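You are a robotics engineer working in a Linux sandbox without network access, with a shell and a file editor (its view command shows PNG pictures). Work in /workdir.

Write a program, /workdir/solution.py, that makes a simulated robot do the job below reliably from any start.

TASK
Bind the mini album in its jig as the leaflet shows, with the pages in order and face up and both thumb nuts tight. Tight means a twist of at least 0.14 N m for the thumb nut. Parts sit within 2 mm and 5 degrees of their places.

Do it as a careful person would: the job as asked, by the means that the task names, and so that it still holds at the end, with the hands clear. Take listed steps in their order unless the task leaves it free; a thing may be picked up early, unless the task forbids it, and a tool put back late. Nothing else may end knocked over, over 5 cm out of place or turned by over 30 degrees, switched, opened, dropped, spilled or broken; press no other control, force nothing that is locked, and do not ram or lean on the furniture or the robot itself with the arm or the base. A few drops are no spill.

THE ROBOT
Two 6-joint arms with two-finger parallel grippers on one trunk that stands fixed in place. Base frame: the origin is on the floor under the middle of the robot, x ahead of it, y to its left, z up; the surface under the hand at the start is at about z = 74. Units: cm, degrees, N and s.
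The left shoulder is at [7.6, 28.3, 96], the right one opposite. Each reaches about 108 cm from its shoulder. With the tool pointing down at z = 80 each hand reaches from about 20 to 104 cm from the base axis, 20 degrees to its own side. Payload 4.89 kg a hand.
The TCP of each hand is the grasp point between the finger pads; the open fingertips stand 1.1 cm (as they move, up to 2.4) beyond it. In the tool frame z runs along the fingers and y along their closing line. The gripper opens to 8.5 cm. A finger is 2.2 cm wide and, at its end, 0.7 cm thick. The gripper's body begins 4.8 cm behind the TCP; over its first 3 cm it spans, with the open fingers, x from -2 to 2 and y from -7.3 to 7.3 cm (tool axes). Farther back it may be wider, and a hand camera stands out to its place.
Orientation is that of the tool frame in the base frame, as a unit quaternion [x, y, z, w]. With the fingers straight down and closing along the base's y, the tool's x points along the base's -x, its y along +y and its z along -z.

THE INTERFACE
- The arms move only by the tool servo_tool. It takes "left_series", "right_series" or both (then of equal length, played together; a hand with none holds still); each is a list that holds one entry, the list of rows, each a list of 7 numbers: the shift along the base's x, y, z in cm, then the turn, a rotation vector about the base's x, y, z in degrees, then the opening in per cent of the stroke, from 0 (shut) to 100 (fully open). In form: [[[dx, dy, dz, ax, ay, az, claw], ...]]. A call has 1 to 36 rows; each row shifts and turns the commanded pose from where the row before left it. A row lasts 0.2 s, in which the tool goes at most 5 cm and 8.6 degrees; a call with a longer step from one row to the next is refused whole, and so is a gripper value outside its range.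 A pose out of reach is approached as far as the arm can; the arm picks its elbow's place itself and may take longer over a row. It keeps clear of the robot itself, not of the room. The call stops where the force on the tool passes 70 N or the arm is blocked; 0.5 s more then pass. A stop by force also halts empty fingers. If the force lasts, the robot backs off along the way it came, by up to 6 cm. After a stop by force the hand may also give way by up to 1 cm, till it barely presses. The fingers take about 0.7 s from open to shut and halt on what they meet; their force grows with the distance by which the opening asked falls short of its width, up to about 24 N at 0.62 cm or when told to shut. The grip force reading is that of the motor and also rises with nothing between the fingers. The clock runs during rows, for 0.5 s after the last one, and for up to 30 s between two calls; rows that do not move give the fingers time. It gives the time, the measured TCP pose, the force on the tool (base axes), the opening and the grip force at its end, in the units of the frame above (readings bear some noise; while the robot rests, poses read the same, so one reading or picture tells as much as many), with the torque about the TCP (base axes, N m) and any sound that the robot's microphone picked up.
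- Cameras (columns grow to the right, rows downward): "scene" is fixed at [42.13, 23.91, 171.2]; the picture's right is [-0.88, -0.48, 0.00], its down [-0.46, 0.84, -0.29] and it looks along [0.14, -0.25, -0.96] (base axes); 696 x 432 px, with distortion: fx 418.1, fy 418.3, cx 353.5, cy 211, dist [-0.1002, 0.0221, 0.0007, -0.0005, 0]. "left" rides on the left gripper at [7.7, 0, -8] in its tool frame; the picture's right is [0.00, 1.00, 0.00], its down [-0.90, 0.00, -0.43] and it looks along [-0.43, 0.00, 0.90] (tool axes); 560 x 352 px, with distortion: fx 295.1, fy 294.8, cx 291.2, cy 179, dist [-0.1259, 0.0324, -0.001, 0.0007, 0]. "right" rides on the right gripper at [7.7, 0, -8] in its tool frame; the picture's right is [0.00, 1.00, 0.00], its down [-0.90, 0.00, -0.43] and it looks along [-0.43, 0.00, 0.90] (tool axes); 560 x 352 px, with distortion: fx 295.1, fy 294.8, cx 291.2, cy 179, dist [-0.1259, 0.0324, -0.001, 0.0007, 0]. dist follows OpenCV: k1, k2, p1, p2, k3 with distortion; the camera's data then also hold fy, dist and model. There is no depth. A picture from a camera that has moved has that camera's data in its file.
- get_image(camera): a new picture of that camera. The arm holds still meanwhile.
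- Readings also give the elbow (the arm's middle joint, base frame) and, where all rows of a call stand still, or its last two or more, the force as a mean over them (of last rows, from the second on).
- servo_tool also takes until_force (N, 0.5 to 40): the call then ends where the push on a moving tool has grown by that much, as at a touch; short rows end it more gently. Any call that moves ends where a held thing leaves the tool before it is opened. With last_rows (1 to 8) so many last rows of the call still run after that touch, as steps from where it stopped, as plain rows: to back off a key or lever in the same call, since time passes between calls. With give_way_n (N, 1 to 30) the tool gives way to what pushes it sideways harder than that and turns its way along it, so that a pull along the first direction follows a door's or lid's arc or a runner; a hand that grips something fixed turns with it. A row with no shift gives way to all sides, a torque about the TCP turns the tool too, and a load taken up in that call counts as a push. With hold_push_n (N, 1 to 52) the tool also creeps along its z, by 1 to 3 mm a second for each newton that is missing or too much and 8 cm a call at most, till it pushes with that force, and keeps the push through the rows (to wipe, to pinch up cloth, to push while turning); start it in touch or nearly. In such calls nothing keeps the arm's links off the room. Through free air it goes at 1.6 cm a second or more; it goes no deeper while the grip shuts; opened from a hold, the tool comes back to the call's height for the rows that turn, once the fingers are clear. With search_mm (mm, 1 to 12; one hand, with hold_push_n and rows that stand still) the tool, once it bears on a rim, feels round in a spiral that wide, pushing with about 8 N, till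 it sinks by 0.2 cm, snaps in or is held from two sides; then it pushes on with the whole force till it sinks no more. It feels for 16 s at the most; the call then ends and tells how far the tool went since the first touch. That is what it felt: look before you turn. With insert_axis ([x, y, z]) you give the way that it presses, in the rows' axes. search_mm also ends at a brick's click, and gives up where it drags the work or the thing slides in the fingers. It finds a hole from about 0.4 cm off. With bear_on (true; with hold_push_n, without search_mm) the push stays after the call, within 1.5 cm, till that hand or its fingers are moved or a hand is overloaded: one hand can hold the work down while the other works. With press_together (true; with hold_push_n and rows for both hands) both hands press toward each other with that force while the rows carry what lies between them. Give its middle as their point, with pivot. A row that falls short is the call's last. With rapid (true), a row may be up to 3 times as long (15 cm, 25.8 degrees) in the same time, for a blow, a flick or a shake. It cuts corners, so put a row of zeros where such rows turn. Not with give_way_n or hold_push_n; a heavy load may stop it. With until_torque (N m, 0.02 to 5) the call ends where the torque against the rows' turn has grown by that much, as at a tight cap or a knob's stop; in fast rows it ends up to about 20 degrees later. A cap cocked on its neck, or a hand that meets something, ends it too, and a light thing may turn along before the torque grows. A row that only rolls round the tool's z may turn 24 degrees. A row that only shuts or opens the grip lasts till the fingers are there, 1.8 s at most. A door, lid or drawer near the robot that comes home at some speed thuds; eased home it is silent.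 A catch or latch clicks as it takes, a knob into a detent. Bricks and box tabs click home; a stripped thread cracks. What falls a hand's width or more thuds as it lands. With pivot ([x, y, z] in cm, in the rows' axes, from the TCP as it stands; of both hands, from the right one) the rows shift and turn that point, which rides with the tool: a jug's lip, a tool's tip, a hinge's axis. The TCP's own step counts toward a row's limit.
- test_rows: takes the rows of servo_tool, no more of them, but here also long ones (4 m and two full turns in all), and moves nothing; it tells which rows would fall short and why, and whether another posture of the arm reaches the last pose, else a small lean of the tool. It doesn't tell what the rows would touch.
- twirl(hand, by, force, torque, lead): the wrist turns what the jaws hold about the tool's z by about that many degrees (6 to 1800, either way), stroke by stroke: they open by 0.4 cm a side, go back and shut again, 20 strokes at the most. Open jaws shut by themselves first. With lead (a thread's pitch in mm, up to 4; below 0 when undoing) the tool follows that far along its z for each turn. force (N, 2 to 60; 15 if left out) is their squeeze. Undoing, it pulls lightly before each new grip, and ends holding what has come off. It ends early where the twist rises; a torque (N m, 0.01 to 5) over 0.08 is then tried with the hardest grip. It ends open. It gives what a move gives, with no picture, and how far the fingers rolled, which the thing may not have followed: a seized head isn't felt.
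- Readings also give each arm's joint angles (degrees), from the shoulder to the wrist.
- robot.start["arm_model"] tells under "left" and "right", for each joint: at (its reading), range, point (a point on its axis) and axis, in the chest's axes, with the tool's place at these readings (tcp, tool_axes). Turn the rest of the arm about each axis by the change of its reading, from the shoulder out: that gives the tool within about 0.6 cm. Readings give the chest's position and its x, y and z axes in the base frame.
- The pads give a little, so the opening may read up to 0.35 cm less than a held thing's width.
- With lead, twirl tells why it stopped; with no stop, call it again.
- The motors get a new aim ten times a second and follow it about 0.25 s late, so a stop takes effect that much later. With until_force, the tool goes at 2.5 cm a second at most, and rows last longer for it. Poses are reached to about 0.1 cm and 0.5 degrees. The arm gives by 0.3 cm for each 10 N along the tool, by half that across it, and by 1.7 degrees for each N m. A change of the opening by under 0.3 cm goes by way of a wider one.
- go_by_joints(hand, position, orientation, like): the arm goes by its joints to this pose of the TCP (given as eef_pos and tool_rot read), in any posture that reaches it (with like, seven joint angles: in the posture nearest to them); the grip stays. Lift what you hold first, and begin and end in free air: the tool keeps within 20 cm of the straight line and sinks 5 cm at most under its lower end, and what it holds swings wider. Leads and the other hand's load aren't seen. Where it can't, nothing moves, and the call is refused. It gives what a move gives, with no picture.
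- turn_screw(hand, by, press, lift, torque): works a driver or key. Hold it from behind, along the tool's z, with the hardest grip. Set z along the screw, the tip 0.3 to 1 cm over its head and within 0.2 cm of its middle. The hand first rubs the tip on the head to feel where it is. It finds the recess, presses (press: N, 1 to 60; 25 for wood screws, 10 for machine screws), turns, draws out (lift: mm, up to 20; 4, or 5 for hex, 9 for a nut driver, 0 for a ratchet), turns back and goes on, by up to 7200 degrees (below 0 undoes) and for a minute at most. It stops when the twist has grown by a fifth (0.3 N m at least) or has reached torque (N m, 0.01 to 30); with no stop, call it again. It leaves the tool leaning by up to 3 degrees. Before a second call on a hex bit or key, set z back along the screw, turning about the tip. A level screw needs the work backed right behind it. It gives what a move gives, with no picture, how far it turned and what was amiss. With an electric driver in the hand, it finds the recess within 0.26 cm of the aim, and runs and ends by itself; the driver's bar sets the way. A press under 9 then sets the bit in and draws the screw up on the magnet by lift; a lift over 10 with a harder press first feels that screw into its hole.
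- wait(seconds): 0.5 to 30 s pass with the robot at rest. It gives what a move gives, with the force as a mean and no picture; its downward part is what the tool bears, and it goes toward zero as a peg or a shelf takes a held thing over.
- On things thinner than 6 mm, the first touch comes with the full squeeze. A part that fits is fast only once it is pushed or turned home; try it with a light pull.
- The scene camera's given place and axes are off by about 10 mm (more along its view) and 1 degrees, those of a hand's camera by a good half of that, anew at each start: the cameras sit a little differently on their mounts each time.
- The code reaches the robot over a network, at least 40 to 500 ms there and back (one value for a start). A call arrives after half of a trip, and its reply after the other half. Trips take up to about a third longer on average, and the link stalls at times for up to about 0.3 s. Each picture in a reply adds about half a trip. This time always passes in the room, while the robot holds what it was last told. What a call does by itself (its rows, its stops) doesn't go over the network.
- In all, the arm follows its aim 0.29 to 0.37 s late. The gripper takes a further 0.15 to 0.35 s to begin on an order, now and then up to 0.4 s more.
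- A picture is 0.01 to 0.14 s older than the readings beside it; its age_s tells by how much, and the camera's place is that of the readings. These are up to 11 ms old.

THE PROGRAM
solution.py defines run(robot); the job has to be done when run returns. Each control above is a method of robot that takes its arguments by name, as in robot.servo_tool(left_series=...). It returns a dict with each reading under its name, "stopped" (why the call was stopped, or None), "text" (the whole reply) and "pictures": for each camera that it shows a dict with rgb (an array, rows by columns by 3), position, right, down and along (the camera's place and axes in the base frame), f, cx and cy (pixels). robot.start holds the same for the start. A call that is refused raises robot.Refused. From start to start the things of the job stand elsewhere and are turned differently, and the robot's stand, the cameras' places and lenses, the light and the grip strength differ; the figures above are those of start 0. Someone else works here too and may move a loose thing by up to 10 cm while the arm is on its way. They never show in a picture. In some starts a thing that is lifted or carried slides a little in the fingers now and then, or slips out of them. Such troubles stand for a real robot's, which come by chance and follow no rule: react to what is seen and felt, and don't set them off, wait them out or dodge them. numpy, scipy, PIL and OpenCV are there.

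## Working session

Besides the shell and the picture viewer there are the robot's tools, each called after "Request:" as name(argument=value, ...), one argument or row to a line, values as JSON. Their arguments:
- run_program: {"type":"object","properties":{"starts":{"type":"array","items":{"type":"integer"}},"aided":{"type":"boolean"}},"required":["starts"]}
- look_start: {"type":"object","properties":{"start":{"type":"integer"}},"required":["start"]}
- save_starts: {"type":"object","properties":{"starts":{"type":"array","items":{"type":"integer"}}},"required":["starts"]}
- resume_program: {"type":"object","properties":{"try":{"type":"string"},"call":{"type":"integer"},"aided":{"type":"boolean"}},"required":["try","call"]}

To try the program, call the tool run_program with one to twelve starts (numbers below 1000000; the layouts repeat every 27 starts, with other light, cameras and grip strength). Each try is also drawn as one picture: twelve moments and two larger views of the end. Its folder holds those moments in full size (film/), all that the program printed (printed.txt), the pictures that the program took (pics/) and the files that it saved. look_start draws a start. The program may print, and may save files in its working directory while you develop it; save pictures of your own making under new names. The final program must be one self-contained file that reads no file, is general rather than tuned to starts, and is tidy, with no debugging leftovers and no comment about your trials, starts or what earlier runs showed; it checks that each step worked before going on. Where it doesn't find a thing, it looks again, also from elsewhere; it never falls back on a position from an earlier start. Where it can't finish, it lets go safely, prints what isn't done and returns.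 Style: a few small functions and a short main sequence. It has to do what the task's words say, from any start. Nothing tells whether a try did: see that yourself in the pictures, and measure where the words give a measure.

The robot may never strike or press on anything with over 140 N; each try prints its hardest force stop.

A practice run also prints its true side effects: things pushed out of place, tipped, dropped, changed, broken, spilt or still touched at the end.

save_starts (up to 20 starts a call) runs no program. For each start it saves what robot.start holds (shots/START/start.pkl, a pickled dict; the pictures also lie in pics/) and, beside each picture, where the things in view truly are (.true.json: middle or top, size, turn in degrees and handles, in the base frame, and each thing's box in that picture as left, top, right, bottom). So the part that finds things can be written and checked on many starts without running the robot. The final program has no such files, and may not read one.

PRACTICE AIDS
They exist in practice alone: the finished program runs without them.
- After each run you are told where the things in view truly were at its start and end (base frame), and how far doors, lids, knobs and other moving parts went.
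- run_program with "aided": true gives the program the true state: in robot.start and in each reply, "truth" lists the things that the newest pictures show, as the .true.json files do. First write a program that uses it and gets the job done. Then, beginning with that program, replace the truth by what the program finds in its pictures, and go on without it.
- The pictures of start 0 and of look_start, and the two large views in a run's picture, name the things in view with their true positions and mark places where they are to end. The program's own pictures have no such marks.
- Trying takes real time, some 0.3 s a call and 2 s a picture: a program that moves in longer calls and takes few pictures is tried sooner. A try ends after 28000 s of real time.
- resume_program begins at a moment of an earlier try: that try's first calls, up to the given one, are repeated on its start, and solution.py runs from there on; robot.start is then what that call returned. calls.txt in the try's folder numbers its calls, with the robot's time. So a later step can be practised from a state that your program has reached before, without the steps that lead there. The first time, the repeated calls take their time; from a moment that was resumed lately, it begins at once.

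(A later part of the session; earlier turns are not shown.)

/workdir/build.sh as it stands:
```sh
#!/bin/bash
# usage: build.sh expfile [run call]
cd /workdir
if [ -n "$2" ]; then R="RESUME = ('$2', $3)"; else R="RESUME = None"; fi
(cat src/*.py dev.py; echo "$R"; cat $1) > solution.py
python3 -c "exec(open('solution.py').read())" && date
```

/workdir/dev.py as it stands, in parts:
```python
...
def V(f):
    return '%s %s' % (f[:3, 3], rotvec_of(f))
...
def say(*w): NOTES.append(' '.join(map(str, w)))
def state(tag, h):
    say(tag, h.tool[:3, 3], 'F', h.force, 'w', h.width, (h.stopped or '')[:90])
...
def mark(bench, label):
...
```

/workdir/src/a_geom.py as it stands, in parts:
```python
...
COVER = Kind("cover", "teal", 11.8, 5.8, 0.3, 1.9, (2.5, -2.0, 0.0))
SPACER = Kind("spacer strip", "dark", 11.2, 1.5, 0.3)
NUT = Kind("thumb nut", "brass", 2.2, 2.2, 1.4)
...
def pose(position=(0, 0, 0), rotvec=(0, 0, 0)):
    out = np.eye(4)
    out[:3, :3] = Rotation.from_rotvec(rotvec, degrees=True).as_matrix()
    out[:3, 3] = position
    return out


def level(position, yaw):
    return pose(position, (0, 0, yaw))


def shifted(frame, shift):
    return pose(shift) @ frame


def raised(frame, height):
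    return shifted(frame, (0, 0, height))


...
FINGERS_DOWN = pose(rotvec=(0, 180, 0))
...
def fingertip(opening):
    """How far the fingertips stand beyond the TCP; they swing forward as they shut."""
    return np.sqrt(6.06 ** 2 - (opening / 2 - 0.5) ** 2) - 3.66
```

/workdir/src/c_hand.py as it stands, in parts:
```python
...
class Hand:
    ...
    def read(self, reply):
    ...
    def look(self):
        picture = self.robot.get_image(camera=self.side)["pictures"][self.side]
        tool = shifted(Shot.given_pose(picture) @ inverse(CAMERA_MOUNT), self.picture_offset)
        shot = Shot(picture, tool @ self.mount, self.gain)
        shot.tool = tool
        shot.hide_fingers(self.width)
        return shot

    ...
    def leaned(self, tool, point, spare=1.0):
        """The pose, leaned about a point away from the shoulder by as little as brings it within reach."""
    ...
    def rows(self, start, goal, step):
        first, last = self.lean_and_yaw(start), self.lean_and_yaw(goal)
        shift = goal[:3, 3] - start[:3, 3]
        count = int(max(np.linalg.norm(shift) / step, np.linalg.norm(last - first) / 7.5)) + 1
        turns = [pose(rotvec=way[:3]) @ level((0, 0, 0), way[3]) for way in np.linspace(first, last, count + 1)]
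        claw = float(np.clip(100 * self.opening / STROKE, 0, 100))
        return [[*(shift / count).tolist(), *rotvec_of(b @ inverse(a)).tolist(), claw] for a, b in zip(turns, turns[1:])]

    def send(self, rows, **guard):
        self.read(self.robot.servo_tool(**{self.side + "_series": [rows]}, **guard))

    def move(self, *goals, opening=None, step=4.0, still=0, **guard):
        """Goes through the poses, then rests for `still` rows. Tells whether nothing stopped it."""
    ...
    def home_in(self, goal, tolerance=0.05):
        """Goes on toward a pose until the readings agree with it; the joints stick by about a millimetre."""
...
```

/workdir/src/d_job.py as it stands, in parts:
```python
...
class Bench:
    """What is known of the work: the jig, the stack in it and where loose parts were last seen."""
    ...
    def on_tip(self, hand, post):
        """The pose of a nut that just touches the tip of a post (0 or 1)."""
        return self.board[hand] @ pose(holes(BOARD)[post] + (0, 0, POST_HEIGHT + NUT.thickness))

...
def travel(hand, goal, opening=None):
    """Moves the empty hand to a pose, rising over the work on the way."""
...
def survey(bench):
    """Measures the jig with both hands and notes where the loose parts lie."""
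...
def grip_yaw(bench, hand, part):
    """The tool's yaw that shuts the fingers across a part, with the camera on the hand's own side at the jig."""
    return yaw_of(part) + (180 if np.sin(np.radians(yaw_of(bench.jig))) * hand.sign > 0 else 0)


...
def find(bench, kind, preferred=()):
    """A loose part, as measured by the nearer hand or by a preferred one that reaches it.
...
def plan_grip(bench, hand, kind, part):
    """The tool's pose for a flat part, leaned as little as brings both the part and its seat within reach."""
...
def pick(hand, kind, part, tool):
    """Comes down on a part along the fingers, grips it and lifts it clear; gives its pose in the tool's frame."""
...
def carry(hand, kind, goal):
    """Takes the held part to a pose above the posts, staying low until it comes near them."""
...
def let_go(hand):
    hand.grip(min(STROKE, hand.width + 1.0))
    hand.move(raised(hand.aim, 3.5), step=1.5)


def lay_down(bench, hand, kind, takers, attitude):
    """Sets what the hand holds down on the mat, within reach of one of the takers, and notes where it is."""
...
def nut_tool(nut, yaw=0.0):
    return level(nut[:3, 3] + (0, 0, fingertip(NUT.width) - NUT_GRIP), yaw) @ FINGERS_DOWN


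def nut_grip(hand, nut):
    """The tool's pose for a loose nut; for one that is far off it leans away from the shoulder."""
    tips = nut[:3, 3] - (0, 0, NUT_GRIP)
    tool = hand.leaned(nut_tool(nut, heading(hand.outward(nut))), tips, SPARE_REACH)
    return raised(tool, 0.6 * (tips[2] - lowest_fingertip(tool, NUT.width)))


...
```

View /workdir/start0/pics/000_scene.png

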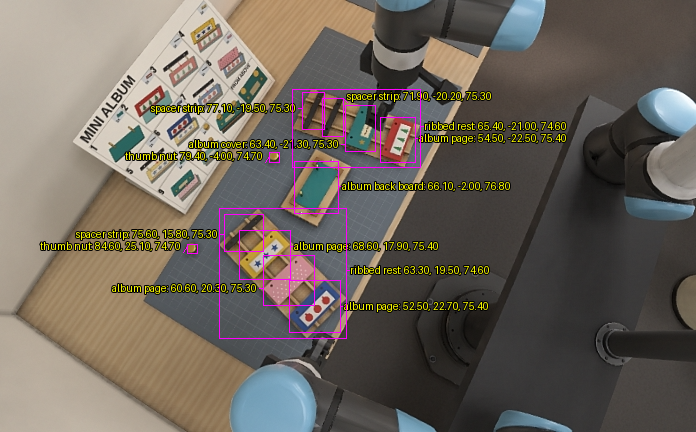

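```bash
cd /workdir; python3 dsum.py 028 4 | cut -c1-420; ls runs/028_start17 runs/028_start17/film
```

```text
== 028_start1
@43 red page -0 -0 5 | [-0.6 -0.2 77.12 y-90 t33] a0.86 g77.8 w3.6 !! | [-0.3 -1.5 76.43 y-91 t30] a0.58 T77.4 T77.6 g77.8 w3.5 !! | [-0.3 -0.3 77.11 y-91 t36] a0.77 T77.5 T77.6 g77.8 w3.4 !! | [0.0 -0.3 77.19 y-90 t39] a0.59 T77.5 T77.7 g77.8 w3.2 !! (5 looks)
@221 blue page -2 9 5 | [-1.9 9.0 75.64 y-76 t14] a0.94 g77.3 w5.2 (1 looks)
@261 spacer strip 9 -19 4 | [9.1 -18.9 75.50 y-90 t0] a0.92 T77.6 T77.6 g77.6 w1.5 (1 looks)
@331 cover 0 -2 5 | [-0.4 -2.5 78.09 y-90 t16] a0.93 g78.6 w5.7 !! | [-9.7 0.0 74.24 y-89 t0] a1.00 T76.2 T75.8 g76.0 w5.8 (2 looks)
== 028_start10
@79 yellow page 10 17 3 | [9.6 16.7 75.39 y-104 t0] a0.99 g77.3 w5.2 (1 looks)
@121 spacer strip 6 4 6 | [13.7 -24.8 75.42 y-76 t0] a0.91 g77.2 w1.5 (1 looks)
@160 blue page -1 3 6 | [-1.0 3.1 76.95 y-91 t15] a0.98 T78.2 T78.4 g78.5 w5.7 !! | [-4.9 3.1 75.34 y-85 t22] a0.75 T77.2 T77.4 g77.8 w4.2 !! | [-6.4 3.0 74.94 y-90 t17] a0.96 T77.4 T77.5 g77.5 w4.1 !! | [-6.9 3.1 74.92 y-90 t15] a0.90 T77.3 T77.2 g77.4 w4.3 !! (7 looks)
== 028_start12
@43 red page -1 -6 6 | [-0.7 -5.7 75.91 y-83 t0] a1.00 T77.4 T77.6 g77.8 w5.2 (1 looks)
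@76 spacer strip 15 -15 5 | [12.9 24.2 75.49 y-106 t0] a0.95 g77.2 w1.5 (1 looks)
@129 spacer strip 11 -15 5 | [11.1 -14.6 74.83 y-87 t7] a0.94 T76.8 T76.8 g76.8 w1.5 (1 looks)
@178 blue page -7 22 4 | [-7.4 22.5 75.05 y-106 t8] a1.00 g76.4 w5.2 (1 looks)
== 028_start13
@43 red page -0 -0 6 | [-0.5 1.5 76.36 y-89 t31] a0.71 T77.4 T77.5 g77.7 w3.8 !! | [-0.5 1.9 76.36 y-86 t32] a0.57 T77.4 T77.5 g77.8 w3.8 !! | [-0.3 -0.2 77.27 y-86 t38] a0.74 T77.5 T77.6 g77.8 w3.3 !! | [0.1 -0.1 77.21 y-86 t37] a0.86 T77.5 T77.6 g77.8 w3.4 !! (6 looks)
@181 spacer strip 8 19 5 | [7.8 19.1 75.15 y-68 t9] a0.93 g76.9 w1.5 (1 looks)
@260 blue page -3 5 6 | [-4.2 5.4 75.83 y-76 t25] a1.00 T77.9 T78.1 g78.3 w4.0 !! | [-4.8 5.4 75.63 y-78 t24] a0.98 T77.8 T78.2 g78.3 w4.1 !! | [-5.3 5.3 75.49 y-81 t25] a1.00 T77.8 T78.2 g78.3 w4.1 !! | [-5.7 5.3 75.14 y-84 t20] a1.00 T77.3 T77.7 g77.9 w4.1 !! (7 looks)
== 028_start17
@43 red page -1 -3 6 | [-1.1 -2.9 75.94 y-96 t1] a1.00 g77.5 w5.7 !! | [-1.0 -2.5 75.95 y-101 t1] a0.98 T78.9 T79.2 g79.7 w4.7 !! | [-1.1 -2.5 75.95 y-101 t1] a0.98 T79.0 T79.2 g79.7 w4.7 !! | [-1.2 -2.5 75.94 y-100 t1] a1.00 T78.9 T79.1 g79.5 w4.6 !! (7 looks)
== 028_start19
@63 spacer strip 2 0 6 | [4.4 -0.1 75.44 y-90 t9] a0.92 T78.1 T78.1 g78.1 w0.7 !! | [4.7 -0.1 75.45 y-90 t0] a0.96 T78.1 T77.6 g77.6 w1.5 (2 looks)
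@121 yellow page 2 9 6 | [0.8 6.6 75.92 y-109 t23] a0.69 T77.5 T77.7 g77.9 w4.2 !! | [1.1 7.3 76.26 y-111 t23] a0.72 T77.6 T77.7 g77.9 w4.1 !! | [1.5 8.8 76.57 y-111 t34] a1.00 T77.2 T77.3 g77.5 w4.1 !! | [1.2 7.4 76.04 y-110 t25] a0.61 T77.5 T77.7 g78.0 w4.0 !! (7 looks)
== 028_start20
@43 red page -5 -16 5 | [-5.3 -16.4 74.86 y-91 t6] a1.00 g76.3 w5.2 (1 looks)
@80 spacer strip 11 8 6 | [10.5 8.0 74.95 y-107 t9] a0.88 g76.6 w1.5 (1 looks)
@138 spacer strip 2 0 6 (0 looks)
@153 blue page -3 14 5 | [-3.5 14.1 75.46 y-106 t4] a0.98 g76.8 w5.2 (1 looks)
@210 pink page 1 6 6 | [1.2 6.4 77.20 y-102 t29] a0.79 g78.0 w5.1 !! | [-9.9 -8.4 74.19 y-91 t0] a0.97 T75.8 T75.9 g76.1 w5.2 (2 looks)
@270 cover 1 -15 5 | [0.6 -14.5 74.29 y-90 t0] a0.84 g76.0 w5.8 (1 looks)
@303 thumb nut 16 3 4 | [-10.5 1.3 75.25 y0 t0] a0.96 g76.8 w2.1 (1 looks)
@367 thumb nut 8 -1 7 | [8.5 -0.5 75.28 y0 t0] a0.92 g76.8 w2.2 (1 looks)
== 028_start21
@43 red page -1 -0 6 | [-0.8 0.0 76.92 y-90 t30] a0.60 T77.4 T77.6 g77.7 w3.7 !! | [-0.8 -0.0 76.94 y-90 t31] a0.60 T77.4 T77.5 g77.8 w3.6 !! | [-0.6 -0.0 77.10 y-90 t35] a0.58 T77.5 T77.6 g77.8 w3.5 !! | [-0.4 0.0 77.09 y-90 t35] a0.57 T77.5 T77.6 g77.8 w3.4 !! (5 looks)
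@137 spacer strip 13 27 4 | [7.7 -26.9 75.41 y-96 t0] a0.96 g77.2 w1.5 (1 looks)
@177 yellow page 4 20 4 | [4.5 19.9 75.20 y-75 t10] a1.00 g76.5 w5.2 (1 looks)
@213 spacer strip 3 -21 4 | [2.5 -20.5 74.86 y-96 t8] a0.86 T76.8 T76.8 g76.8 w1.4 (1 looks)
@253 blue page -8 18 4 | [-7.9 18.1 75.00 y-74 t8] a1.00 g76.5 w5.2 (1 looks)
== 028_start23
@43 red page -1 -3 6 | [-1.0 -2.8 75.85 y-93 t1] a0.98 g77.5 w5.7 !! | [-0.9 -2.3 76.04 y-100 t3] a0.97 T78.7 T78.7 g79.2 w4.7 !! | [-1.0 -2.3 75.88 y-99 t1] a0.98 T78.7 T78.9 g79.5 w4.7 !! | [-1.1 -2.3 75.85 y-98 t1] a1.00 T77.4 T77.5 g77.9 w4.5 !! (7 looks)
== 028_start25
@43 red page -1 -3 6 | [-1.4 -2.5 75.89 y-93 t1] a1.00 T79.0 T79.1 g79.6 w4.8 !! | [-1.4 -2.5 75.89 y-93 t1] a0.97 T79.4 T79.8 g79.9 w4.6 !! | [-1.4 -2.5 75.90 y-93 t1] a1.00 T78.9 T79.1 g79.5 w4.7 !! | [-1.4 -2.5 75.89 y-93 t1] a0.98 T77.8 T77.6 g77.9 w4.5 !! (7 looks)
== 028_start4
@62 spacer strip 5 5 6 | [4.8 5.3 75.51 y-99 t0] a0.92 T78.1 T78.1 g78.1 w0.7 !! | [4.8 5.3 75.51 y-99 t0] a0.97 T78.1 T78.1 g78.1 w0.6 !! | [4.8 5.3 75.51 y-99 t0] a0.95 T78.1 T78.1 g78.1 w0.7 !! | [4.8 5.3 75.51 y-99 t0] a0.94 T78.1 T78.1 g78.1 w0.6 !! (7 looks)
== 028_start6
@62 spacer strip 2 0 6 (0 looks)
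@76 yellow page 2 14 5 | [2.5 14.4 74.92 y-88 t6] a1.00 g76.4 w5.2 (1 looks)
@109 spacer strip 8 -16 5 | [7.8 -16.0 75.00 y-91 t8] a0.88 g76.8 w1.5 (1 looks)
@146 blue page -7 12 5 | [-7.6 12.4 75.26 y-86 t14] a0.97 g76.1 w5.1 !! | [-9.7 0.1 74.22 y-90 t0] a1.00 T75.8 T75.9 g76.1 w5.2 (2 looks)
@197 spacer strip 4 -14 5 | [3.5 -14.1 75.48 y-89 t0] a0.94 g77.1 w1.5 (1 looks)
@339 thumb nut 2 -4 7 (0 looks)
runs/028_start17:
calls.txt
film
film.png
log.pkl
notes.txt
pics
printed.txt
snaps.pkl
solution.py

runs/028_start17/film:
00_0s.png
01_12s.png
02_32s.png
03_50s.png
04_71s.png
05_90s.png
06_128s.png
07_155s.png
08_187s.png
09_221s.png
10_261s.png
11_305s.png
```

```bash
cd /workdir; python3 - <<'E'
import glob,re
import numpy as np
for r in sorted(glob.glob('runs/0[12]*')):
    try: L=open(r+'/notes.txt').read().split('\n')
    except: continue
    if r[5:8] in('028','027'): continue
    out=[];cur='';N=0
    for l in L:
        n=[float(x) for x in re.findall(r'-?\d+\.?\d*',l)]
        if l.startswith('MARK'): cur=' '.join(l.split()[2:4])
        if l.startswith('held'):
            N+=1
            if max(map(abs,n[:3]))>0.22 or max(map(abs,n[3:6]))>3: out.append('%s %s'%(cur[4:],np.round(n[:7],1).tolist()))
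        if l.startswith('TROU'): out.append(cur+' '+l[8:60])
    if out: print(r[5:],N,' | '.join(out)[:330])
E
grep -h "^touch -\?[0-9]" runs/02[2-8]*/notes.txt | awk '{printf "%s ",$2}'
```

```text
022_start14 8 fasten 0 the left arm was stopped on its way: stopped in row 
022_start18 8 yellow [-0.2, 0.0, 0.1, 0.0, -0.2, -0.1, 1.0] | blue [-0.2, 0.0, -0.4, -0.5, -1.0, -0.5, 0.9]
022_start23 3 red [0.0, -0.0, -0.3, 1.8, 1.4, -0.1, 0.9]
022_start3 8 blue [-0.2, -0.2, 0.0, 3.2, -0.1, -0.1, 0.8]
022_start5 9 spacer [-0.4, 0.0, 0.6, -0.2, 3.9, 0.1, 0.8] | add spacer the holes of the spacer strip miss the posts | pink [-0.2, -0.1, 0.1, 2.4, -0.5, -0.2, 0.8]
-0.22 -0.57 -0.13 -0.50 -0.48 -0.14 -0.44 -0.50 -0.53 -0.15 0.07 -0.18 -0.21 -0.26 -0.75 -0.74 -0.55 -0.87 0.79 -0.12 -0.49 -0.47 -0.06 -0.51 0.17 0.94 -0.40 -0.38 -0.43 
```

```bash
cd /workdir; grep -H -A1 "^touch -\?[0-9]" runs/02[2-8]*/notes.txt | cut -c1-150 | grep -v "^--" | sed 's/runs\///; s/\/notes.txt//' | head -70; grep -l "left the fingers\|sits badly" runs/*/notes.txt; grep -h "held" runs/*/notes.txt | wc -l
```

```text
022_start0:touch -0.22 [67.98  1.7  80.93] F [ 0.5  1.1 -2.7] w 2.2 stopped in row 9 (left hand): the force on the tool changed by as m
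022_start0-sunk -0.57 [68.24  1.88 80.58] F [ 0.14 -0.47  5.41] w 2.16 stopped in row 3 (left hand): it sank and bears again, or is hel
022_start0:touch -0.57 [67.98 -5.86 80.69] F [-0.3  0.   0.8] w 2.16 stopped in row 9 (right hand): the force on the tool changed by as
022_start0-nut [ 0.02 -0.    0.43] [ 0.  0. -0.] 0.92 [1.]
022_start11:touch -0.13 [83.06  1.64 80.83] F [-0.3 -0.6  0.5] w 2.17 stopped in row 9 (right hand): the force on the tool changed by a
022_start11-sunk -0.53 [83.14  1.86 80.43] F [ 0.35 -0.64  5.3 ] w 2.17 stopped in row 3 (right hand): it sank and bears again, or is h
022_start11:touch -0.50 [82.87 -5.88 80.67] F [0.7 0.9 0.5] w 2.17 stopped in row 9 (right hand): the force on the tool changed by as m
022_start11-nut [ 0.04 -0.02  0.31] [ 0. -0. -0.] 0.92 [0.95]
022_start14:touch -0.48 [82.94  6.8  80.63] F [ 1.1 -0.6  1.1] w 2.14 stopped in row 9 (left hand): the force on the tool changed by as
022_start14-nut [-0.01 -0.04  0.38] [ 0. -0.  0.] 0.88 [1.]
022_start15:touch -0.14 [87.99  1.7  81.15] F [ 0.1 -0.3 -0.3] w 2.18 stopped in row 8 (left hand): the force on the tool changed by as
022_start15-sunk -0.43 [88.04  1.85 80.86] F [-0.68  0.99  4.98] w 2.18 stopped in row 3 (left hand): it sank and bears again, or is he
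022_start15:touch -0.44 [87.99 -5.8  80.83] F [ 0.3  0.3 -0.3] w 2.18 stopped in row 9 (right hand): the force on the tool changed by a
022_start15-nut [-0.06 -0.02  0.37] [0. 0. 0.] 1.0 [1.]
022_start16:touch -0.50 [87.97  6.83 80.63] F [ 0.1 -0.5  0.8] w 2.15 stopped in row 9 (left hand): the force on the tool changed by as
022_start16-nut [-0.02 -0.04  0.42] [ 0. -0. -0.] 0.96 [1.]
022_start16:touch -0.53 [88.02 -0.78 80.61] F [-0.4 -0.7  0.5] w 2.16 stopped in row 9 (right hand): the force on the tool changed by a
022_start16-nut [ 0.02 -0.02  0.41] [ 0.  0. -0.] 1.0 [0.98]
022_start18:touch -0.15 [87.95  1.75 81.13] F [ 0.3  0.1 -1.5] w 2.2 stopped in row 8 (left hand): the force on the tool changed by as 
022_start18-sunk -0.42 [88.47  1.84 80.86] F [-0.12  0.22  5.28] w 2.2 
022_start18:touch 0.07 [87.97 -5.61 81.13] F [-1.1 -0.8  0.7] w 2.18 stopped in row 7 (right hand): the force on the tool changed by as
022_start18-sunk -0.34 [88.05 -5.75 80.72] F [-0.45  0.42  5.35] w 2.18 stopped in row 3 (right hand): it sank and bears again, or is h
022_start2:touch -0.18 [78.14  1.8  80.9 ] F [-0.4 -0.6 -0.2] w 2.14 stopped in row 8 (left hand): the force on the tool changed by as 
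022_start2-sunk -0.43 [78.75  1.75 80.65] F [-0.82  0.61  5.25] w 2.14 stopped in row 3 (left hand): it sank and bears again, or is hel
022_start2:touch -0.21 [78.15 -5.9  80.8 ] F [-0.9 -0.4  0.2] w 2.17 stopped in row 8 (left hand): the force on the tool changed by as 
022_start2-sunk -0.54 [78.1  -5.77 80.47] F [0.26 1.57 4.98] w 2.17 stopped in row 3 (left hand): it sank and bears again, or is held f
022_start3:touch -0.26 [78.02  1.72 80.78] F [-1.5 -0.4  0.8] w 2.15 stopped in row 9 (left hand): the force on the tool changed by as 
022_start3-sunk -0.33 [78.06  1.81 80.71] F [ 0.13 -0.14  5.03] w 2.15 
022_start3:touch -0.75 [78.18  1.89 80.4 ] F [-0.4  0.6  0.4] w 2.17 
022_start3-nut [-0.09  0.02  0.48] [-0.  0.  0.] 0.29 [0.9]
022_start3:touch -0.74 [78.11  1.72 80.64] F [-0.8 -0.7  0.5] w 2.18 
022_start3-nut [-0.05  0.01  0.75] [-0. -0. -0.] 0.25 [0.9]
022_start3:touch -0.55 [78.11  1.73 80.78] F [-0.4  0.9 -1.1] w 2.16 stopped in row 9 (left hand): the force on the tool changed by as 
022_start3-nut [-0.02 -0.   -0.16] [-0.  0.  0.] 0.17 [0.04]
022_start3:touch -0.87 [78.11  1.86 80.83] F [-0.4  0.1  0.4] w 2.16 
022_start3-nut [0. 0. 0.] [0. 0. 0.] 0.0 [0.06]
022_start3:touch 0.79 [77.93  1.77 81.8 ] F [ 1.5 -1.   0.6] w 2.17 stopped in row 4 (right hand): the force on the tool changed by as 
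022_start3-sunk 0.40 [78.31  1.82 81.41] F [ 3.06 -1.54  4.36] w 2.17 
022_start5:touch -0.12 [82.93  1.59 81.04] F [ 0.8  0.6 -0.4] w 2.13 stopped in row 8 (right hand): the force on the tool changed by as
022_start5-sunk -0.54 [82.97  1.85 80.62] F [-0.12 -0.38  5.05] w 2.13 stopped in row 3 (right hand): it sank and bears again, or is he
022_start5:touch -0.49 [83.09 -5.77 80.66] F [-0.5 -0.5  0.8] w 2.16 stopped in row 9 (right hand): the force on the tool changed by as
022_start5-nut [-0.03 -0.02  0.47] [ 0. -0.  0.] 0.92 [0.98]
022_start6:touch -0.47 [82.9   6.74 80.68] F [0.2 0.5 0.6] w 2.16 stopped in row 9 (left hand): the force on the tool changed by as muc
022_start6-nut [ 0.05 -0.03  0.29] [ 0. -0. -0.] 0.96 [0.99]
022_start9:touch -0.06 [73.17  6.82 81.16] F [-0.3 -0.1  0.8] w 2.14 stopped in row 8 (left hand): the force on the tool changed by as 
022_start9-sunk -0.44 [73.02  6.9  80.78] F [0.09 0.53 5.24] w 2.14 stopped in row 3 (left hand): it sank and bears again, or is held f
022_start9:touch -0.51 [73.02 -0.87 80.8 ] F [-0.6 -0.4  1.7] w 2.16 stopped in row 9 (right hand): the force on the tool changed by as
022_start9-nut [ 0.01 -0.03  0.46] [ 0. -0. -0.] 1.0 [1.]
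028_start1:touch 0.17 [82.81  6.64 81.28] F [ 0.3 -0.2  1. ] w 2.17 stopped in row 7 (left hand): the force on the tool changed by as m
028_start1-sunk 0.17 [82.8   6.67 81.28] F [ 0.4 -0.2  1.5] w 2.17 
028_start1:touch 0.94 [83.02  6.77 82.05] F [ 0.5 -0.2  0.2] w 2.14 stopped in row 3 (left hand): the force on the tool changed by as m
028_start1-sunk 0.93 [83.03  6.74 82.04] F [-0.4  0.   0.2] w 2.2 
028_start20:touch -0.40 [73.03  6.82 80.74] F [0.  0.  0.7] w 2.15 stopped in row 9 (left hand): the force on the tool changed by as mu
028_start20-sunk -0.45 [73.02  6.82 80.69] F [ 0.  -0.7  2.8] w 2.19 
028_start20:touch -0.38 [73.11 -0.77 80.76] F [-0.2 -0.9  0. ] w 2.22 stopped in row 9 (left hand): the force on the tool changed by as
028_start20-sunk -0.42 [73.02 -0.79 80.72] F [-2.7 -1.6  0.9] w 2.22 
028_start6:touch -0.43 [83.01  6.73 80.76] F [0.3 0.2 0.7] w 2.16 stopped in row 9 (left hand): the force on the tool changed by as muc
028_start6-sunk -0.46 [83.    6.73 80.73] F [ 0.3 -0.3 -0.4] w 2.16 
runs/028_start17/notes.txt
runs/028_start23/notes.txt
146
```

```bash
cd /workdir; cp -r src src_old4; cat > exp9.py <<'E'
def drag(hand, part, yaw, shift, force):
    tool = level(part[:3, 3], yaw) @ FINGERS_DOWN @ pose((0, 0, -fingertip(0)))
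    tool = hand.leaned(tool, part[:3, 3])
    travel(hand, raised(tool, 3), 0.0)
    hand.move(raised(tool, -1.0), step=0.5, until_force=2)
    state('x touch', hand)
    for _ in range(2):
        hand.send(hand.rows(hand.aim, shifted(hand.aim, np.array(shift) / 2), 0.3), hold_push_n=force); hand.aim = hand.tool
        state('x drag %s' % force, hand)
    hand.move(raised(hand.aim, 3))
def main(robot):
    bench = Bench(robot); survey(bench); mark(bench, 'surveyed')
    for kind in (COVER, SPACER):
        if kind is SPACER: bench.seen[SPACER].reverse()
        hand, part = find(bench, kind)
        pick(hand, kind, part, plan_grip(bench, hand, kind, part))
        lay_down(bench, hand, kind, [hand], hand.aim)
        for force, way in ((2, 3), (6, -3)):
            hand, part = find(bench, kind)
            drag(hand, part, grip_yaw(bench, hand, part), (0, way, 0), force)
            bench.seen[kind].insert(0, part)
        hand, part = find(bench, kind)
    # nut in hand
    mark(bench, 'nut')
    hand, nut = find(bench, NUT)
    held = pick(hand, NUT, nut, nut_grip(hand, nut))
    say('x held', V(held)); hand.look()
    tool = nut_tool(bench.on_tip(hand, 0)) @ pose((-held[0, 3], 0, 0))
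    carry(hand, NUT, raised(tool, 1.1)); hand.look()
    say('x goal', tool[:3, 3])
    hand.move(raised(tool, 0.3), step=0.25, until_force=3); state('x low', hand)
    hand.home_in(raised(tool, 0.3)); state('x homed', hand); hand.look()
    hand.move(raised(tool, -0.9), step=0.25, until_force=3); state('x touch', hand)
    let_go(hand)
E
./build.sh exp9.py
```

```text
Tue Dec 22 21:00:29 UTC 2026
```

Request:
run_program(
  starts=[6,9,3,1],
)

```text
start 6: the program ran to its end; ended at 206 s after 118 calls; force stops 0; side effects: none; picture: runs/029_start6/film.png
truly, at the start (base frame, cm): album page middle [68.1, -17.2, 75.4], turned -92.0 degrees; spacer strip middle [92.1, 25.9, 75.3], turned -87.0 degrees; album page middle [84.9, 25.5, 75.4], turned -87.0 degrees; spacer strip middle [85.6, -17.7, 75.3], turned -92.0 degrees; album page middle [68.1, 24.6, 75.4], turned -87.0 degrees; spacer strip middle [90.9, -17.8, 75.3], turned -92.0 degrees; album page middle [76.5, 25.1, 75.3], turned -87.0 degrees; album cover middle [77.1, -17.4, 75.3], turned -92.0 degrees; thumb nut middle [99.2, 19.3, 74.7], turned -105.0 degrees; thumb nut middle [90.2, 8.7, 74.7], turned 109.0 degrees; ribbed rest middle [79.4, 25.2, 74.6], turned -87.0 degrees; ribbed rest middle [79.1, -17.5, 74.6], turned -92.0 degrees; album back board middle [81.1, 3.0, 76.8], turned -90.0 degrees
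truly, at the end (base frame, cm): album page middle [68.1, -17.2, 75.4], turned -92.0 degrees; spacer strip middle [92.1, 25.9, 75.3], turned -87.0 degrees; album page middle [84.9, 25.5, 75.4], turned -87.0 degrees; spacer strip middle [73.1, -2.9, 74.4], turned -92.0 degrees; album page middle [68.1, 24.6, 75.4], turned -87.0 degrees; spacer strip middle [90.9, -17.8, 75.3], turned -92.0 degrees; album page middle [76.5, 25.1, 75.3], turned -87.0 degrees; album cover middle [71.4, -3.3, 74.1], turned -92.0 degrees; thumb nut middle [80.4, 5.0, 76.2], turned -37.0 degrees; thumb nut middle [90.2, 8.7, 74.7], turned 109.0 degrees; album back board middle [81.1, 3.0, 76.8], turned -90.0 degrees; ribbed rest middle [79.4, 25.2, 74.6], turned -87.0 degrees; ribbed rest middle [79.1, -17.5, 74.6], turned -92.0 degrees; leaflet middle [114.8, -0.7, 87.1], turned -96.0 degrees; clock tower middle [71.7, -64.0, 76.0], turned -90.0 degrees; house roof middle [83.7, -60.5, 77.9], turned -90.0 degrees

start 9: the program ran to its end; ended at 235 s after 141 calls; force stops 0; side effects: none; picture: runs/029_start9/film.png
truly, at the start (base frame, cm): album page middle [61.8, -25.1, 75.4], turned -88.0 degrees; spacer strip middle [89.5, 28.9, 75.3], turned -92.0 degrees; album page middle [82.2, 29.1, 75.4], turned -92.0 degrees; spacer strip middle [79.3, -24.5, 75.3], turned -88.0 degrees; album page middle [65.4, 29.7, 75.4], turned -92.0 degrees; spacer strip middle [84.6, -24.3, 75.3], turned -88.0 degrees; album page middle [73.8, 29.4, 75.3], turned -92.0 degrees; album cover middle [70.8, -24.8, 75.3], turned -88.0 degrees; thumb nut middle [53.8, 25.6, 74.7], turned -79.0 degrees; thumb nut middle [57.6, -8.8, 74.7], turned 43.0 degrees; ribbed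 rest middle [76.7, 29.3, 74.6], turned -92.0 degrees; album back board middle [71.1, 3.0, 76.8], turned -90.0 degrees; ribbed rest middle [72.8, -24.7, 74.6], turned -88.0 degrees
truly, at the end (base frame, cm): album page middle [61.8, -25.1, 75.4], turned -88.0 degrees; spacer strip middle [89.5, 28.9, 75.3], turned -92.0 degrees; album page middle [82.2, 29.1, 75.4], turned -92.0 degrees; spacer strip middle [81.2, -9.0, 74.4], turned -86.0 degrees; album page middle [65.4, 29.7, 75.4], turned -92.0 degrees; spacer strip middle [84.6, -24.3, 75.3], turned -88.0 degrees; album page middle [73.8, 29.4, 75.3], turned -92.0 degrees; album cover middle [83.5, -9.9, 74.1], turned -88.0 degrees; thumb nut middle [53.8, 25.6, 74.7], turned -79.0 degrees; thumb nut middle [73.0, 6.8, 78.7], turned 10.0 degrees; album back board middle [71.1, 3.0, 76.8], turned -90.0 degrees; ribbed rest middle [76.7, 29.3, 74.6], turned -92.0 degrees; ribbed rest middle [72.8, -24.7, 74.6], turned -88.0 degrees; leaflet middle [106.3, 13.9, 87.1], turned -89.0 degrees

start 3: the program ran to its end; ended at 164 s after 107 calls; force stops 0; side effects: none; picture: runs/029_start3/film.png
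truly, at the start (base frame, cm): album page middle [66.3, -25.1, 75.4], turned -108.0 degrees; spacer strip middle [92.9, 20.5, 75.3], turned -94.0 degrees; album page middle [85.7, 21.0, 75.4], turned -94.0 degrees; spacer strip middle [83.0, -30.5, 75.3], turned -108.0 degrees; album page middle [68.9, 22.3, 75.4], turned -94.0 degrees; spacer strip middle [88.1, -32.1, 75.3], turned -108.0 degrees; album page middle [77.3, 21.7, 75.3], turned -94.0 degrees; album cover middle [74.9, -27.9, 75.3], turned -108.0 degrees; thumb nut middle [82.0, 10.4, 74.7], turned 80.0 degrees; thumb nut middle [82.1, -14.4, 74.7], turned 72.0 degrees; ribbed rest middle [76.8, -28.5, 74.6], turned -108.0 degrees; ribbed rest middle [80.2, 21.4, 74.6], turned -94.0 degrees; album back board middle [76.1, -2.0, 76.8], turned -90.0 degrees
truly, at the end (base frame, cm): album page middle [66.3, -25.1, 75.4], turned -108.0 degrees; spacer strip middle [92.9, 20.5, 75.3], turned -94.0 degrees; album page middle [85.7, 21.0, 75.4], turned -94.0 degrees; spacer strip middle [88.2, -15.9, 74.4], turned -108.0 degrees; album page middle [68.9, 22.3, 75.4], turned -94.0 degrees; spacer strip middle [88.1, -32.1, 75.3], turned -108.0 degrees; album page middle [77.3, 21.7, 75.3], turned -94.0 degrees; album cover middle [90.4, -16.4, 74.1], turned -108.0 degrees; thumb nut middle [84.4, 4.0, 74.7], turned 97.0 degrees; thumb nut middle [82.1, -14.4, 74.7], turned 72.0 degrees; ribbed rest middle [80.2, 21.4, 74.6], turned -94.0 degrees; album back board middle [76.1, -2.0, 76.8], turned -90.0 degrees; leaflet middle [109.3, 4.2, 87.1], turned -86.0 degrees; ribbed rest middle [76.8, -28.5, 74.6], turned -108.0 degrees; clock tower middle [66.7, -69.0, 76.0], turned -90.0 degrees; house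 roof middle [78.7, -65.5, 77.9], turned -90.0 degrees
Traceback (most recent call last):
  File "solution.py", line 1388, in run
    try: main(Counted(robot))
         ~~~~^^^^^^^^^^^^^^^^
  File "solution.py", line 1418, in main
    held = pick(hand, NUT, nut, nut_grip(hand, nut))
  File "solution.py", line 968, in pick
    raise Trouble(f"the grip on the {kind.name} failed")
<run_path>.Trouble: the grip on the thumb nut failed

start 1: the program ran to its end; ended at 214 s after 118 calls; force stops 0; side effects: none; picture: runs/029_start1/film.png
truly, at the start (base frame, cm): album page middle [73.8, -18.6, 75.4], turned -90.0 degrees; spacer strip middle [97.8, 34.1, 75.3], turned -74.0 degrees; album page middle [90.8, 32.0, 75.4], turned -74.0 degrees; spacer strip middle [91.3, -18.5, 75.3], turned -90.0 degrees; album page middle [74.7, 27.3, 75.4], turned -74.0 degrees; spacer strip middle [96.6, -18.5, 75.3], turned -90.0 degrees; album page middle [82.8, 29.7, 75.3], turned -74.0 degrees; album cover middle [82.8, -18.6, 75.3], turned -90.0 degrees; thumb nut middle [98.6, 4.9, 74.7], turned -148.0 degrees; thumb nut middle [65.8, -7.3, 74.7], turned 1.0 degrees; ribbed rest middle [85.5, 30.5, 74.6], turned -74.0 degrees
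truly, at the end (base frame, cm): album page middle [73.8, -18.6, 75.4], turned -90.0 degrees; spacer strip middle [97.8, 34.1, 75.3], turned -74.0 degrees; album page middle [90.8, 32.0, 75.4], turned -74.0 degrees; spacer strip middle [73.1, -3.1, 74.4], turned -90.0 degrees; album page middle [74.7, 27.3, 75.4], turned -74.0 degrees; spacer strip middle [96.6, -18.5, 75.3], turned -90.0 degrees; album page middle [82.8, 29.7, 75.3], turned -74.0 degrees; album cover middle [71.4, 0.2, 74.1], turned -90.0 degrees; thumb nut middle [80.0, 6.9, 76.2], turned -42.0 degrees; thumb nut middle [65.8, -7.3, 74.7], turned 1.0 degrees; album back board middle [81.1, 3.0, 76.8], turned -90.0 degrees; ribbed rest middle [85.5, 30.5, 74.6], turned -74.0 degrees; ribbed rest middle [84.8, -18.5, 74.6], turned -90.0 degrees; leaflet middle [118.1, 12.2, 87.1], turned -89.0 degrees; clock tower middle [71.7, -64.0, 76.0], turned -90.0 degrees; house roof middle [83.7, -60.5, 77.9], turned -90.0 degrees
```

```bash
cd /workdir; for r in runs/029*; do echo == $r; sed -n '/surveyed/,$p' $r/notes.txt | grep -v "^above\|^lean\|^MARK" | cut -c1-125; done
```

```text
== runs/029_start1
look cover [82.73 -18.58 75.50 | -90.0 t0.0] 1.0 0.92
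grip [ 82.61 -18.64  76.76] F [-0.16 -0.17  1.42] w 5.8 
laid [70.95  0.92 75.94] F [ 0.5  0.  -0.1] w 5.8 stopped in row 7 (right hand): the force on the tool changed by as much as 
look cover [70.97 0.98 74.27 | -89.7 t0.0] 1.0 0.93
x touch [70.78  0.81 76.68] F [-0.2 -0.3 -0.2] w 0.0 stopped in row 9 (left hand): the force on the tool changed by as much a
x drag 2 [70.86  2.31 76.7 ] F [ 0.4 -0.3  2.7] w 0.0 
x drag 2 [70.84  3.82 76.69] F [-0.2  0.1  3.4] w 0.0 
look cover [71.10 1.80 74.27 | -89.6 t0.0] 1.0 0.94
x touch [71.05  1.73 76.67] F [-1.1 -0.3  1.1] w 0.0 stopped in row 9 (left hand): the force on the tool changed by as much a
x drag 6 [71.07  0.26 76.65] F [1.2 2.  4.6] w 0.0 
x drag 6 [70.99 -1.27 76.67] F [0.  2.8 6.8] w 0.0 
look cover [71.32 0.26 74.27 | -89.9 t0.0] 1.0 0.93
look spacer strip [91.23 -18.45 75.18 | -90.1 t2.1] 0.96 0.96
grip [ 91.2  -18.49  76.84] F [-0.01  0.02  0.14] w 1.48 
laid [72.99 -3.04 76.72] F [-0.2 -0.5  1.2] w 1.48 stopped in row 6 (right hand): the force on the tool changed by as much as
look spacer strip [73.06 -3.17 74.70 | -90.2 t1.6] 0.88 0.9
x touch [73.1  -3.13 76.92] F [-0.3 -0.2  1. ] w 0.02 stopped in row 9 (right hand): the force on the tool changed by as much
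x drag 2 [73.08 -1.68 76.93] F [ 1.1 -1.4  2.2] w 0.02 
x drag 2 [73.11 -0.18 76.91] F [ 0.  -2.3  1.8] w 0.02 
look spacer strip [73.06 -0.28 74.80 | -90.1 t1.5] 0.91 0.87
x touch [72.96 -0.22 76.92] F [0.8 0.4 0.6] w 0.01 stopped in row 9 (right hand): the force on the tool changed by as much as
x drag 6 [73.02 -1.59 76.9 ] F [-0.2  1.9  6.1] w 0.01 
x drag 6 [73.04 -3.1  76.87] F [0.7 2.7 6.3] w 0.01 
look spacer strip [73.09 -3.08 74.30 | -90.3 t0.0] 0.73 0.93
look thumb nut [98.55 4.93 75.25 | 0.0 t0.0] 1.0 0.88
hole 0.011
grip [97.66  5.27 76.75] F [-0.05 -0.02  0.11] w 2.21 
x held [-0.42  0.02  1.62] [ -30.58 -157.28    5.53]
carried [82.39  6.77 82.26] F [-0.1 -0.5 -1. ] w 2.21 
x goal [82.55  6.8  81.14]
x low [82.32  6.8  81.61] F [0.1 0.6 2.3] w 2.21 
x homed [82.55  6.79 81.53] F [ 1.4 -0.2  2.8] w 2.21 
x touch [82.58  6.8  81.52] F [ 0.5 -1.   1.6] w 2.21 stopped in row 3 (left hand): the force on the tool changed by as much 
== runs/029_start3
look cover [74.91 -27.89 75.47 | -107.8 t0.0] 1.0 0.93
grip [ 75.01 -27.65  76.79] F [-0.06  0.1   0.07] w 5.81 
laid [ 90.25 -15.78  75.95] F [0.5 0.2 0.7] w 5.81 stopped in row 7 (right hand): the force on the tool changed by as much as
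look cover [90.14 -15.98 74.27 | -107.9 t0.0] 1.0 0.93
x touch [ 90.18 -16.03  76.69] F [ 0.5 -0.4  0.3] w 0.0 stopped in row 9 (right hand): the force on the tool changed by as mu
x drag 2 [ 90.21 -14.59  76.68] F [ 0.  -2.   2.8] w 0.0 
x drag 2 [ 90.21 -13.13  76.67] F [ 0.6 -0.7  0. ] w 0.0 
look cover [90.28 -14.94 74.27 | -107.8 t0.0] 1.0 0.93
x touch [ 90.14 -14.86  76.68] F [-1.2 -1.2  1.9] w 0.0 stopped in row 9 (right hand): the force on the tool changed by as mu
x drag 6 [ 90.22 -16.24  76.67] F [0.4 2.1 6.5] w 0.0 
x drag 6 [ 90.18 -17.69  76.67] F [0.3 3.2 7.3] w 0.0 
look cover [90.38 -16.30 74.27 | -108.1 t0.0] 0.99 0.93
look spacer strip [83.02 -30.47 75.47 | -107.8 t0.0] 0.95 0.97
grip [ 83.22 -30.49  77.07] F [-0.15  0.13  0.06] w 1.48 
laid [ 88.34 -15.9   76.71] F [-0.2  0.   1.2] w 1.48 stopped in row 6 (right hand): the force on the tool changed by as much
look spacer strip [88.23 -15.92 74.27 | -107.8 t0.0] 0.79 0.92
x touch [ 88.37 -15.97  76.91] F [ 0.4 -0.3  0.7] w 0.0 stopped in row 9 (right hand): the force on the tool changed by as mu
x drag 2 [ 88.32 -14.49  76.91] F [-0.2 -1.1  2.8] w 0.0 
x drag 2 [ 88.35 -13.02  76.9 ] F [-0.1 -0.9  3. ] w 0.0 
look spacer strip [88.25 -13.11 74.65 | -107.8 t1.6] 0.93 0.91
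x touch [ 88.23 -13.02  76.91] F [0.  0.  0.1] w 0.0 stopped in row 9 (right hand): the force on the tool changed by as much 
x drag 6 [ 88.26 -14.36  76.9 ] F [-1.4  2.8  5.2] w 0.0 
x drag 6 [ 88.24 -15.89  76.9 ] F [0.1 2.8 5.4] w 0.0 
look spacer strip [88.26 -15.94 74.27 | -107.7 t0.0] 0.73 0.92
look thumb nut [81.93 10.42 75.35 | -0.0 t0.0] 0.92 0.92
hole 0.007
grip [81.88 10.38 76.81] F [ 0.08 -0.08 -0.11] w 1.43 
== runs/029_start6
look cover [77.05 -17.42 75.52 | -91.8 t0.0] 0.98 0.92
grip [ 77.07 -17.34  76.7 ] F [ 0.13  0.02 -0.03] w 5.81 
laid [71.09 -2.98 75.95] F [ 0.8  0.2 -0.7] w 5.81 stopped in row 7 (right hand): the force on the tool changed by as much as
look cover [71.07 -3.04 74.32 | -91.7 t0.0] 1.0 0.93
x touch [71.1  -3.01 76.68] F [ 0.4 -0.4  2. ] w 0.0 stopped in row 9 (right hand): the force on the tool changed by as much 
x drag 2 [71.12 -1.5  76.7 ] F [0.2 0.5 0.5] w 0.0 
x drag 2 [71.08 -0.03 76.7 ] F [-0.4 -0.6  0.2] w 0.0 
look cover [71.21 -1.87 74.32 | -91.6 t0.0] 1.0 0.92
x touch [71.21 -1.8  76.68] F [0.  0.1 0.8] w 0.0 stopped in row 9 (right hand): the force on the tool changed by as much as 
x drag 6 [71.28 -3.21 76.68] F [0.6 2.2 6.6] w 0.0 
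x drag 6 [71.25 -4.82 76.67] F [-0.7  1.9  5.9] w 0.0 
look cover [71.32 -3.39 74.32 | -91.8 t0.0] 1.0 0.93
look spacer strip [85.55 -17.67 75.51 | -91.8 t0.0] 0.97 0.96
grip [ 85.61 -17.72  77.14] F [-0.07  0.    0.02] w 1.49 
laid [73.03 -2.96 76.74] F [-0.4  0.1  1.4] w 1.49 stopped in row 6 (right hand): the force on the tool changed by as much as
look spacer strip [73.04 -2.94 74.71 | -91.8 t0.8] 0.97 0.9
x touch [73.1  -2.94 76.91] F [-0.1 -1.3  0.7] w 0.0 stopped in row 9 (right hand): the force on the tool changed by as much 
x drag 2 [73.1  -1.47 76.9 ] F [ 0.4 -1.5  1.7] w 0.0 
x drag 2 [73.15  0.05 76.92] F [-0.3 -0.2  1. ] w 0.0 
look spacer strip [73.12 -0.03 74.80 | -91.8 t1.4] 0.94 0.86
x touch [73.09 -0.04 76.91] F [-0.4  0.5  0.7] w 0.0 stopped in row 9 (right hand): the force on the tool changed by as much 
x drag 6 [73.14 -1.46 76.9 ] F [0.  3.2 6.8] w 0.0 
x drag 6 [73.1  -2.94 76.9 ] F [0.1 2.5 5.7] w 0.0 
look spacer strip [73.09 -2.86 74.71 | -92.0 t1.2] 0.9 0.91
look thumb nut [99.09 19.28 75.33 | 0.0 t0.0] 1.0 0.94
hole 0.008
grip [98.75 19.39 76.78] F [ 0.11 -0.04  0.05] w 2.2 
x held [-0.11 -0.03  1.41] [ -20.63 -168.64    1.53]
carried [82.85  6.73 82.24] F [-0.4 -0.5 -0.4] w 2.2 
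x goal [82.87  6.77 81.18]
x low [82.91  6.73 81.44] F [ 0.  -0.5 -0.1] w 2.2 
x homed [82.9   6.74 81.46] F [-0.9 -0.2 -0.9] w 2.2 
x touch [82.9   6.7  81.28] F [-0.5  0.   0.7] w 2.2 stopped in row 3 (left hand): the force on the tool changed by as much a
== runs/029_start9
look cover [70.78 -24.75 75.52 | -88.1 t0.0] 1.0 0.93
grip [ 70.9  -24.81  76.81] F [-0.01 -0.1   0.1 ] w 5.8 
laid [83.22 -9.04 75.94] F [ 0.1 -0.8  1.1] w 5.8 stopped in row 7 (right hand): the force on the tool changed by as much as 
look cover [83.29 -9.10 74.31 | -88.4 t0.0] 1.0 0.93
x touch [83.27 -9.14 76.69] F [1.4 0.8 0.9] w 0.01 stopped in row 9 (right hand): the force on the tool changed by as much as
x drag 2 [83.26 -7.68 76.69] F [-0.3 -1.4  1.6] w 0.01 
x drag 2 [83.25 -6.16 76.68] F [-1.2 -0.3  2.3] w 0.01 
look cover [83.39 -8.14 74.31 | -88.4 t0.0] 1.0 0.93
x touch [83.46 -8.22 76.68] F [-2.   0.   1.3] w 0.03 stopped in row 9 (right hand): the force on the tool changed by as much
x drag 6 [83.54 -9.56 76.67] F [-1.3  3.   4.7] w 0.03 
x drag 6 [ 83.51 -11.1   76.67] F [-1.   3.1  6.4] w 0.03 
look cover [83.55 -9.88 74.31 | -88.6 t0.0] 1.0 0.93
look spacer strip [79.29 -24.48 75.51 | -88.1 t0.0] 1.0 0.93
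grip [ 79.32 -24.46  77.04] F [ 0.08 -0.14  0.11] w 1.5 
laid [81.23 -8.97 76.71] F [-0.1 -0.5  1.3] w 1.5 stopped in row 6 (right hand): the force on the tool changed by as much as 
look spacer strip [81.14 -9.07 74.70 | -85.8 t1.2] 0.92 0.93
x touch [81.19 -9.23 76.89] F [0.2 0.4 1.3] w 0.02 stopped in row 9 (right hand): the force on the tool changed by as much as
x drag 2 [81.21 -7.73 76.91] F [-0.5 -1.6  3.4] w 0.02 
x drag 2 [81.19 -6.15 76.91] F [ 0.  -0.1  1.3] w 0.02 
look spacer strip [81.21 -6.09 74.73 | -85.8 t1.4] 0.95 0.93
x touch [81.32 -6.05 76.9 ] F [0.7 0.1 1.2] w 0.01 stopped in row 9 (right hand): the force on the tool changed by as much as
x drag 6 [81.32 -7.45 76.89] F [-0.2  3.1  4.7] w 0.01 
x drag 6 [81.26 -8.96 76.91] F [0.2 3.3 5.9] w 0.01 
look spacer strip [81.16 -8.95 74.63 | -85.8 t1.5] 0.9 0.79
look thumb nut [80.72 24.06 74.95 | 0.0 t0.0] 0.33 0.22
lying [80.78 24.00 74.50 | -3.6 t90.0] 176 0.29
look thumb nut [57.65 -8.82 75.29 | 0.0 t0.0] 0.88 0.99
hole 0.011
grip [57.61 -8.85 76.65] F [-0.12  0.12  0.18] w 2.15 
x held [-0.05  0.    1.23] [-50.88 172.42   0.  ]
carried [72.85  6.64 81.89] F [-0.2 -0.2 -0.3] w 2.15 
x goal [72.96  6.77 81.19]
x low [72.93  6.7  81.24] F [-0.5 -0.1  0.7] w 2.15 
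x homed [72.91  6.78 81.46] F [-0.9 -0.9 -1.3] w 2.15 
x touch [72.98  6.77 80.66] F [ 0.4 -0.1  0.6] w 2.15 stopped in row 5 (right hand): the force on the tool changed by as much
```

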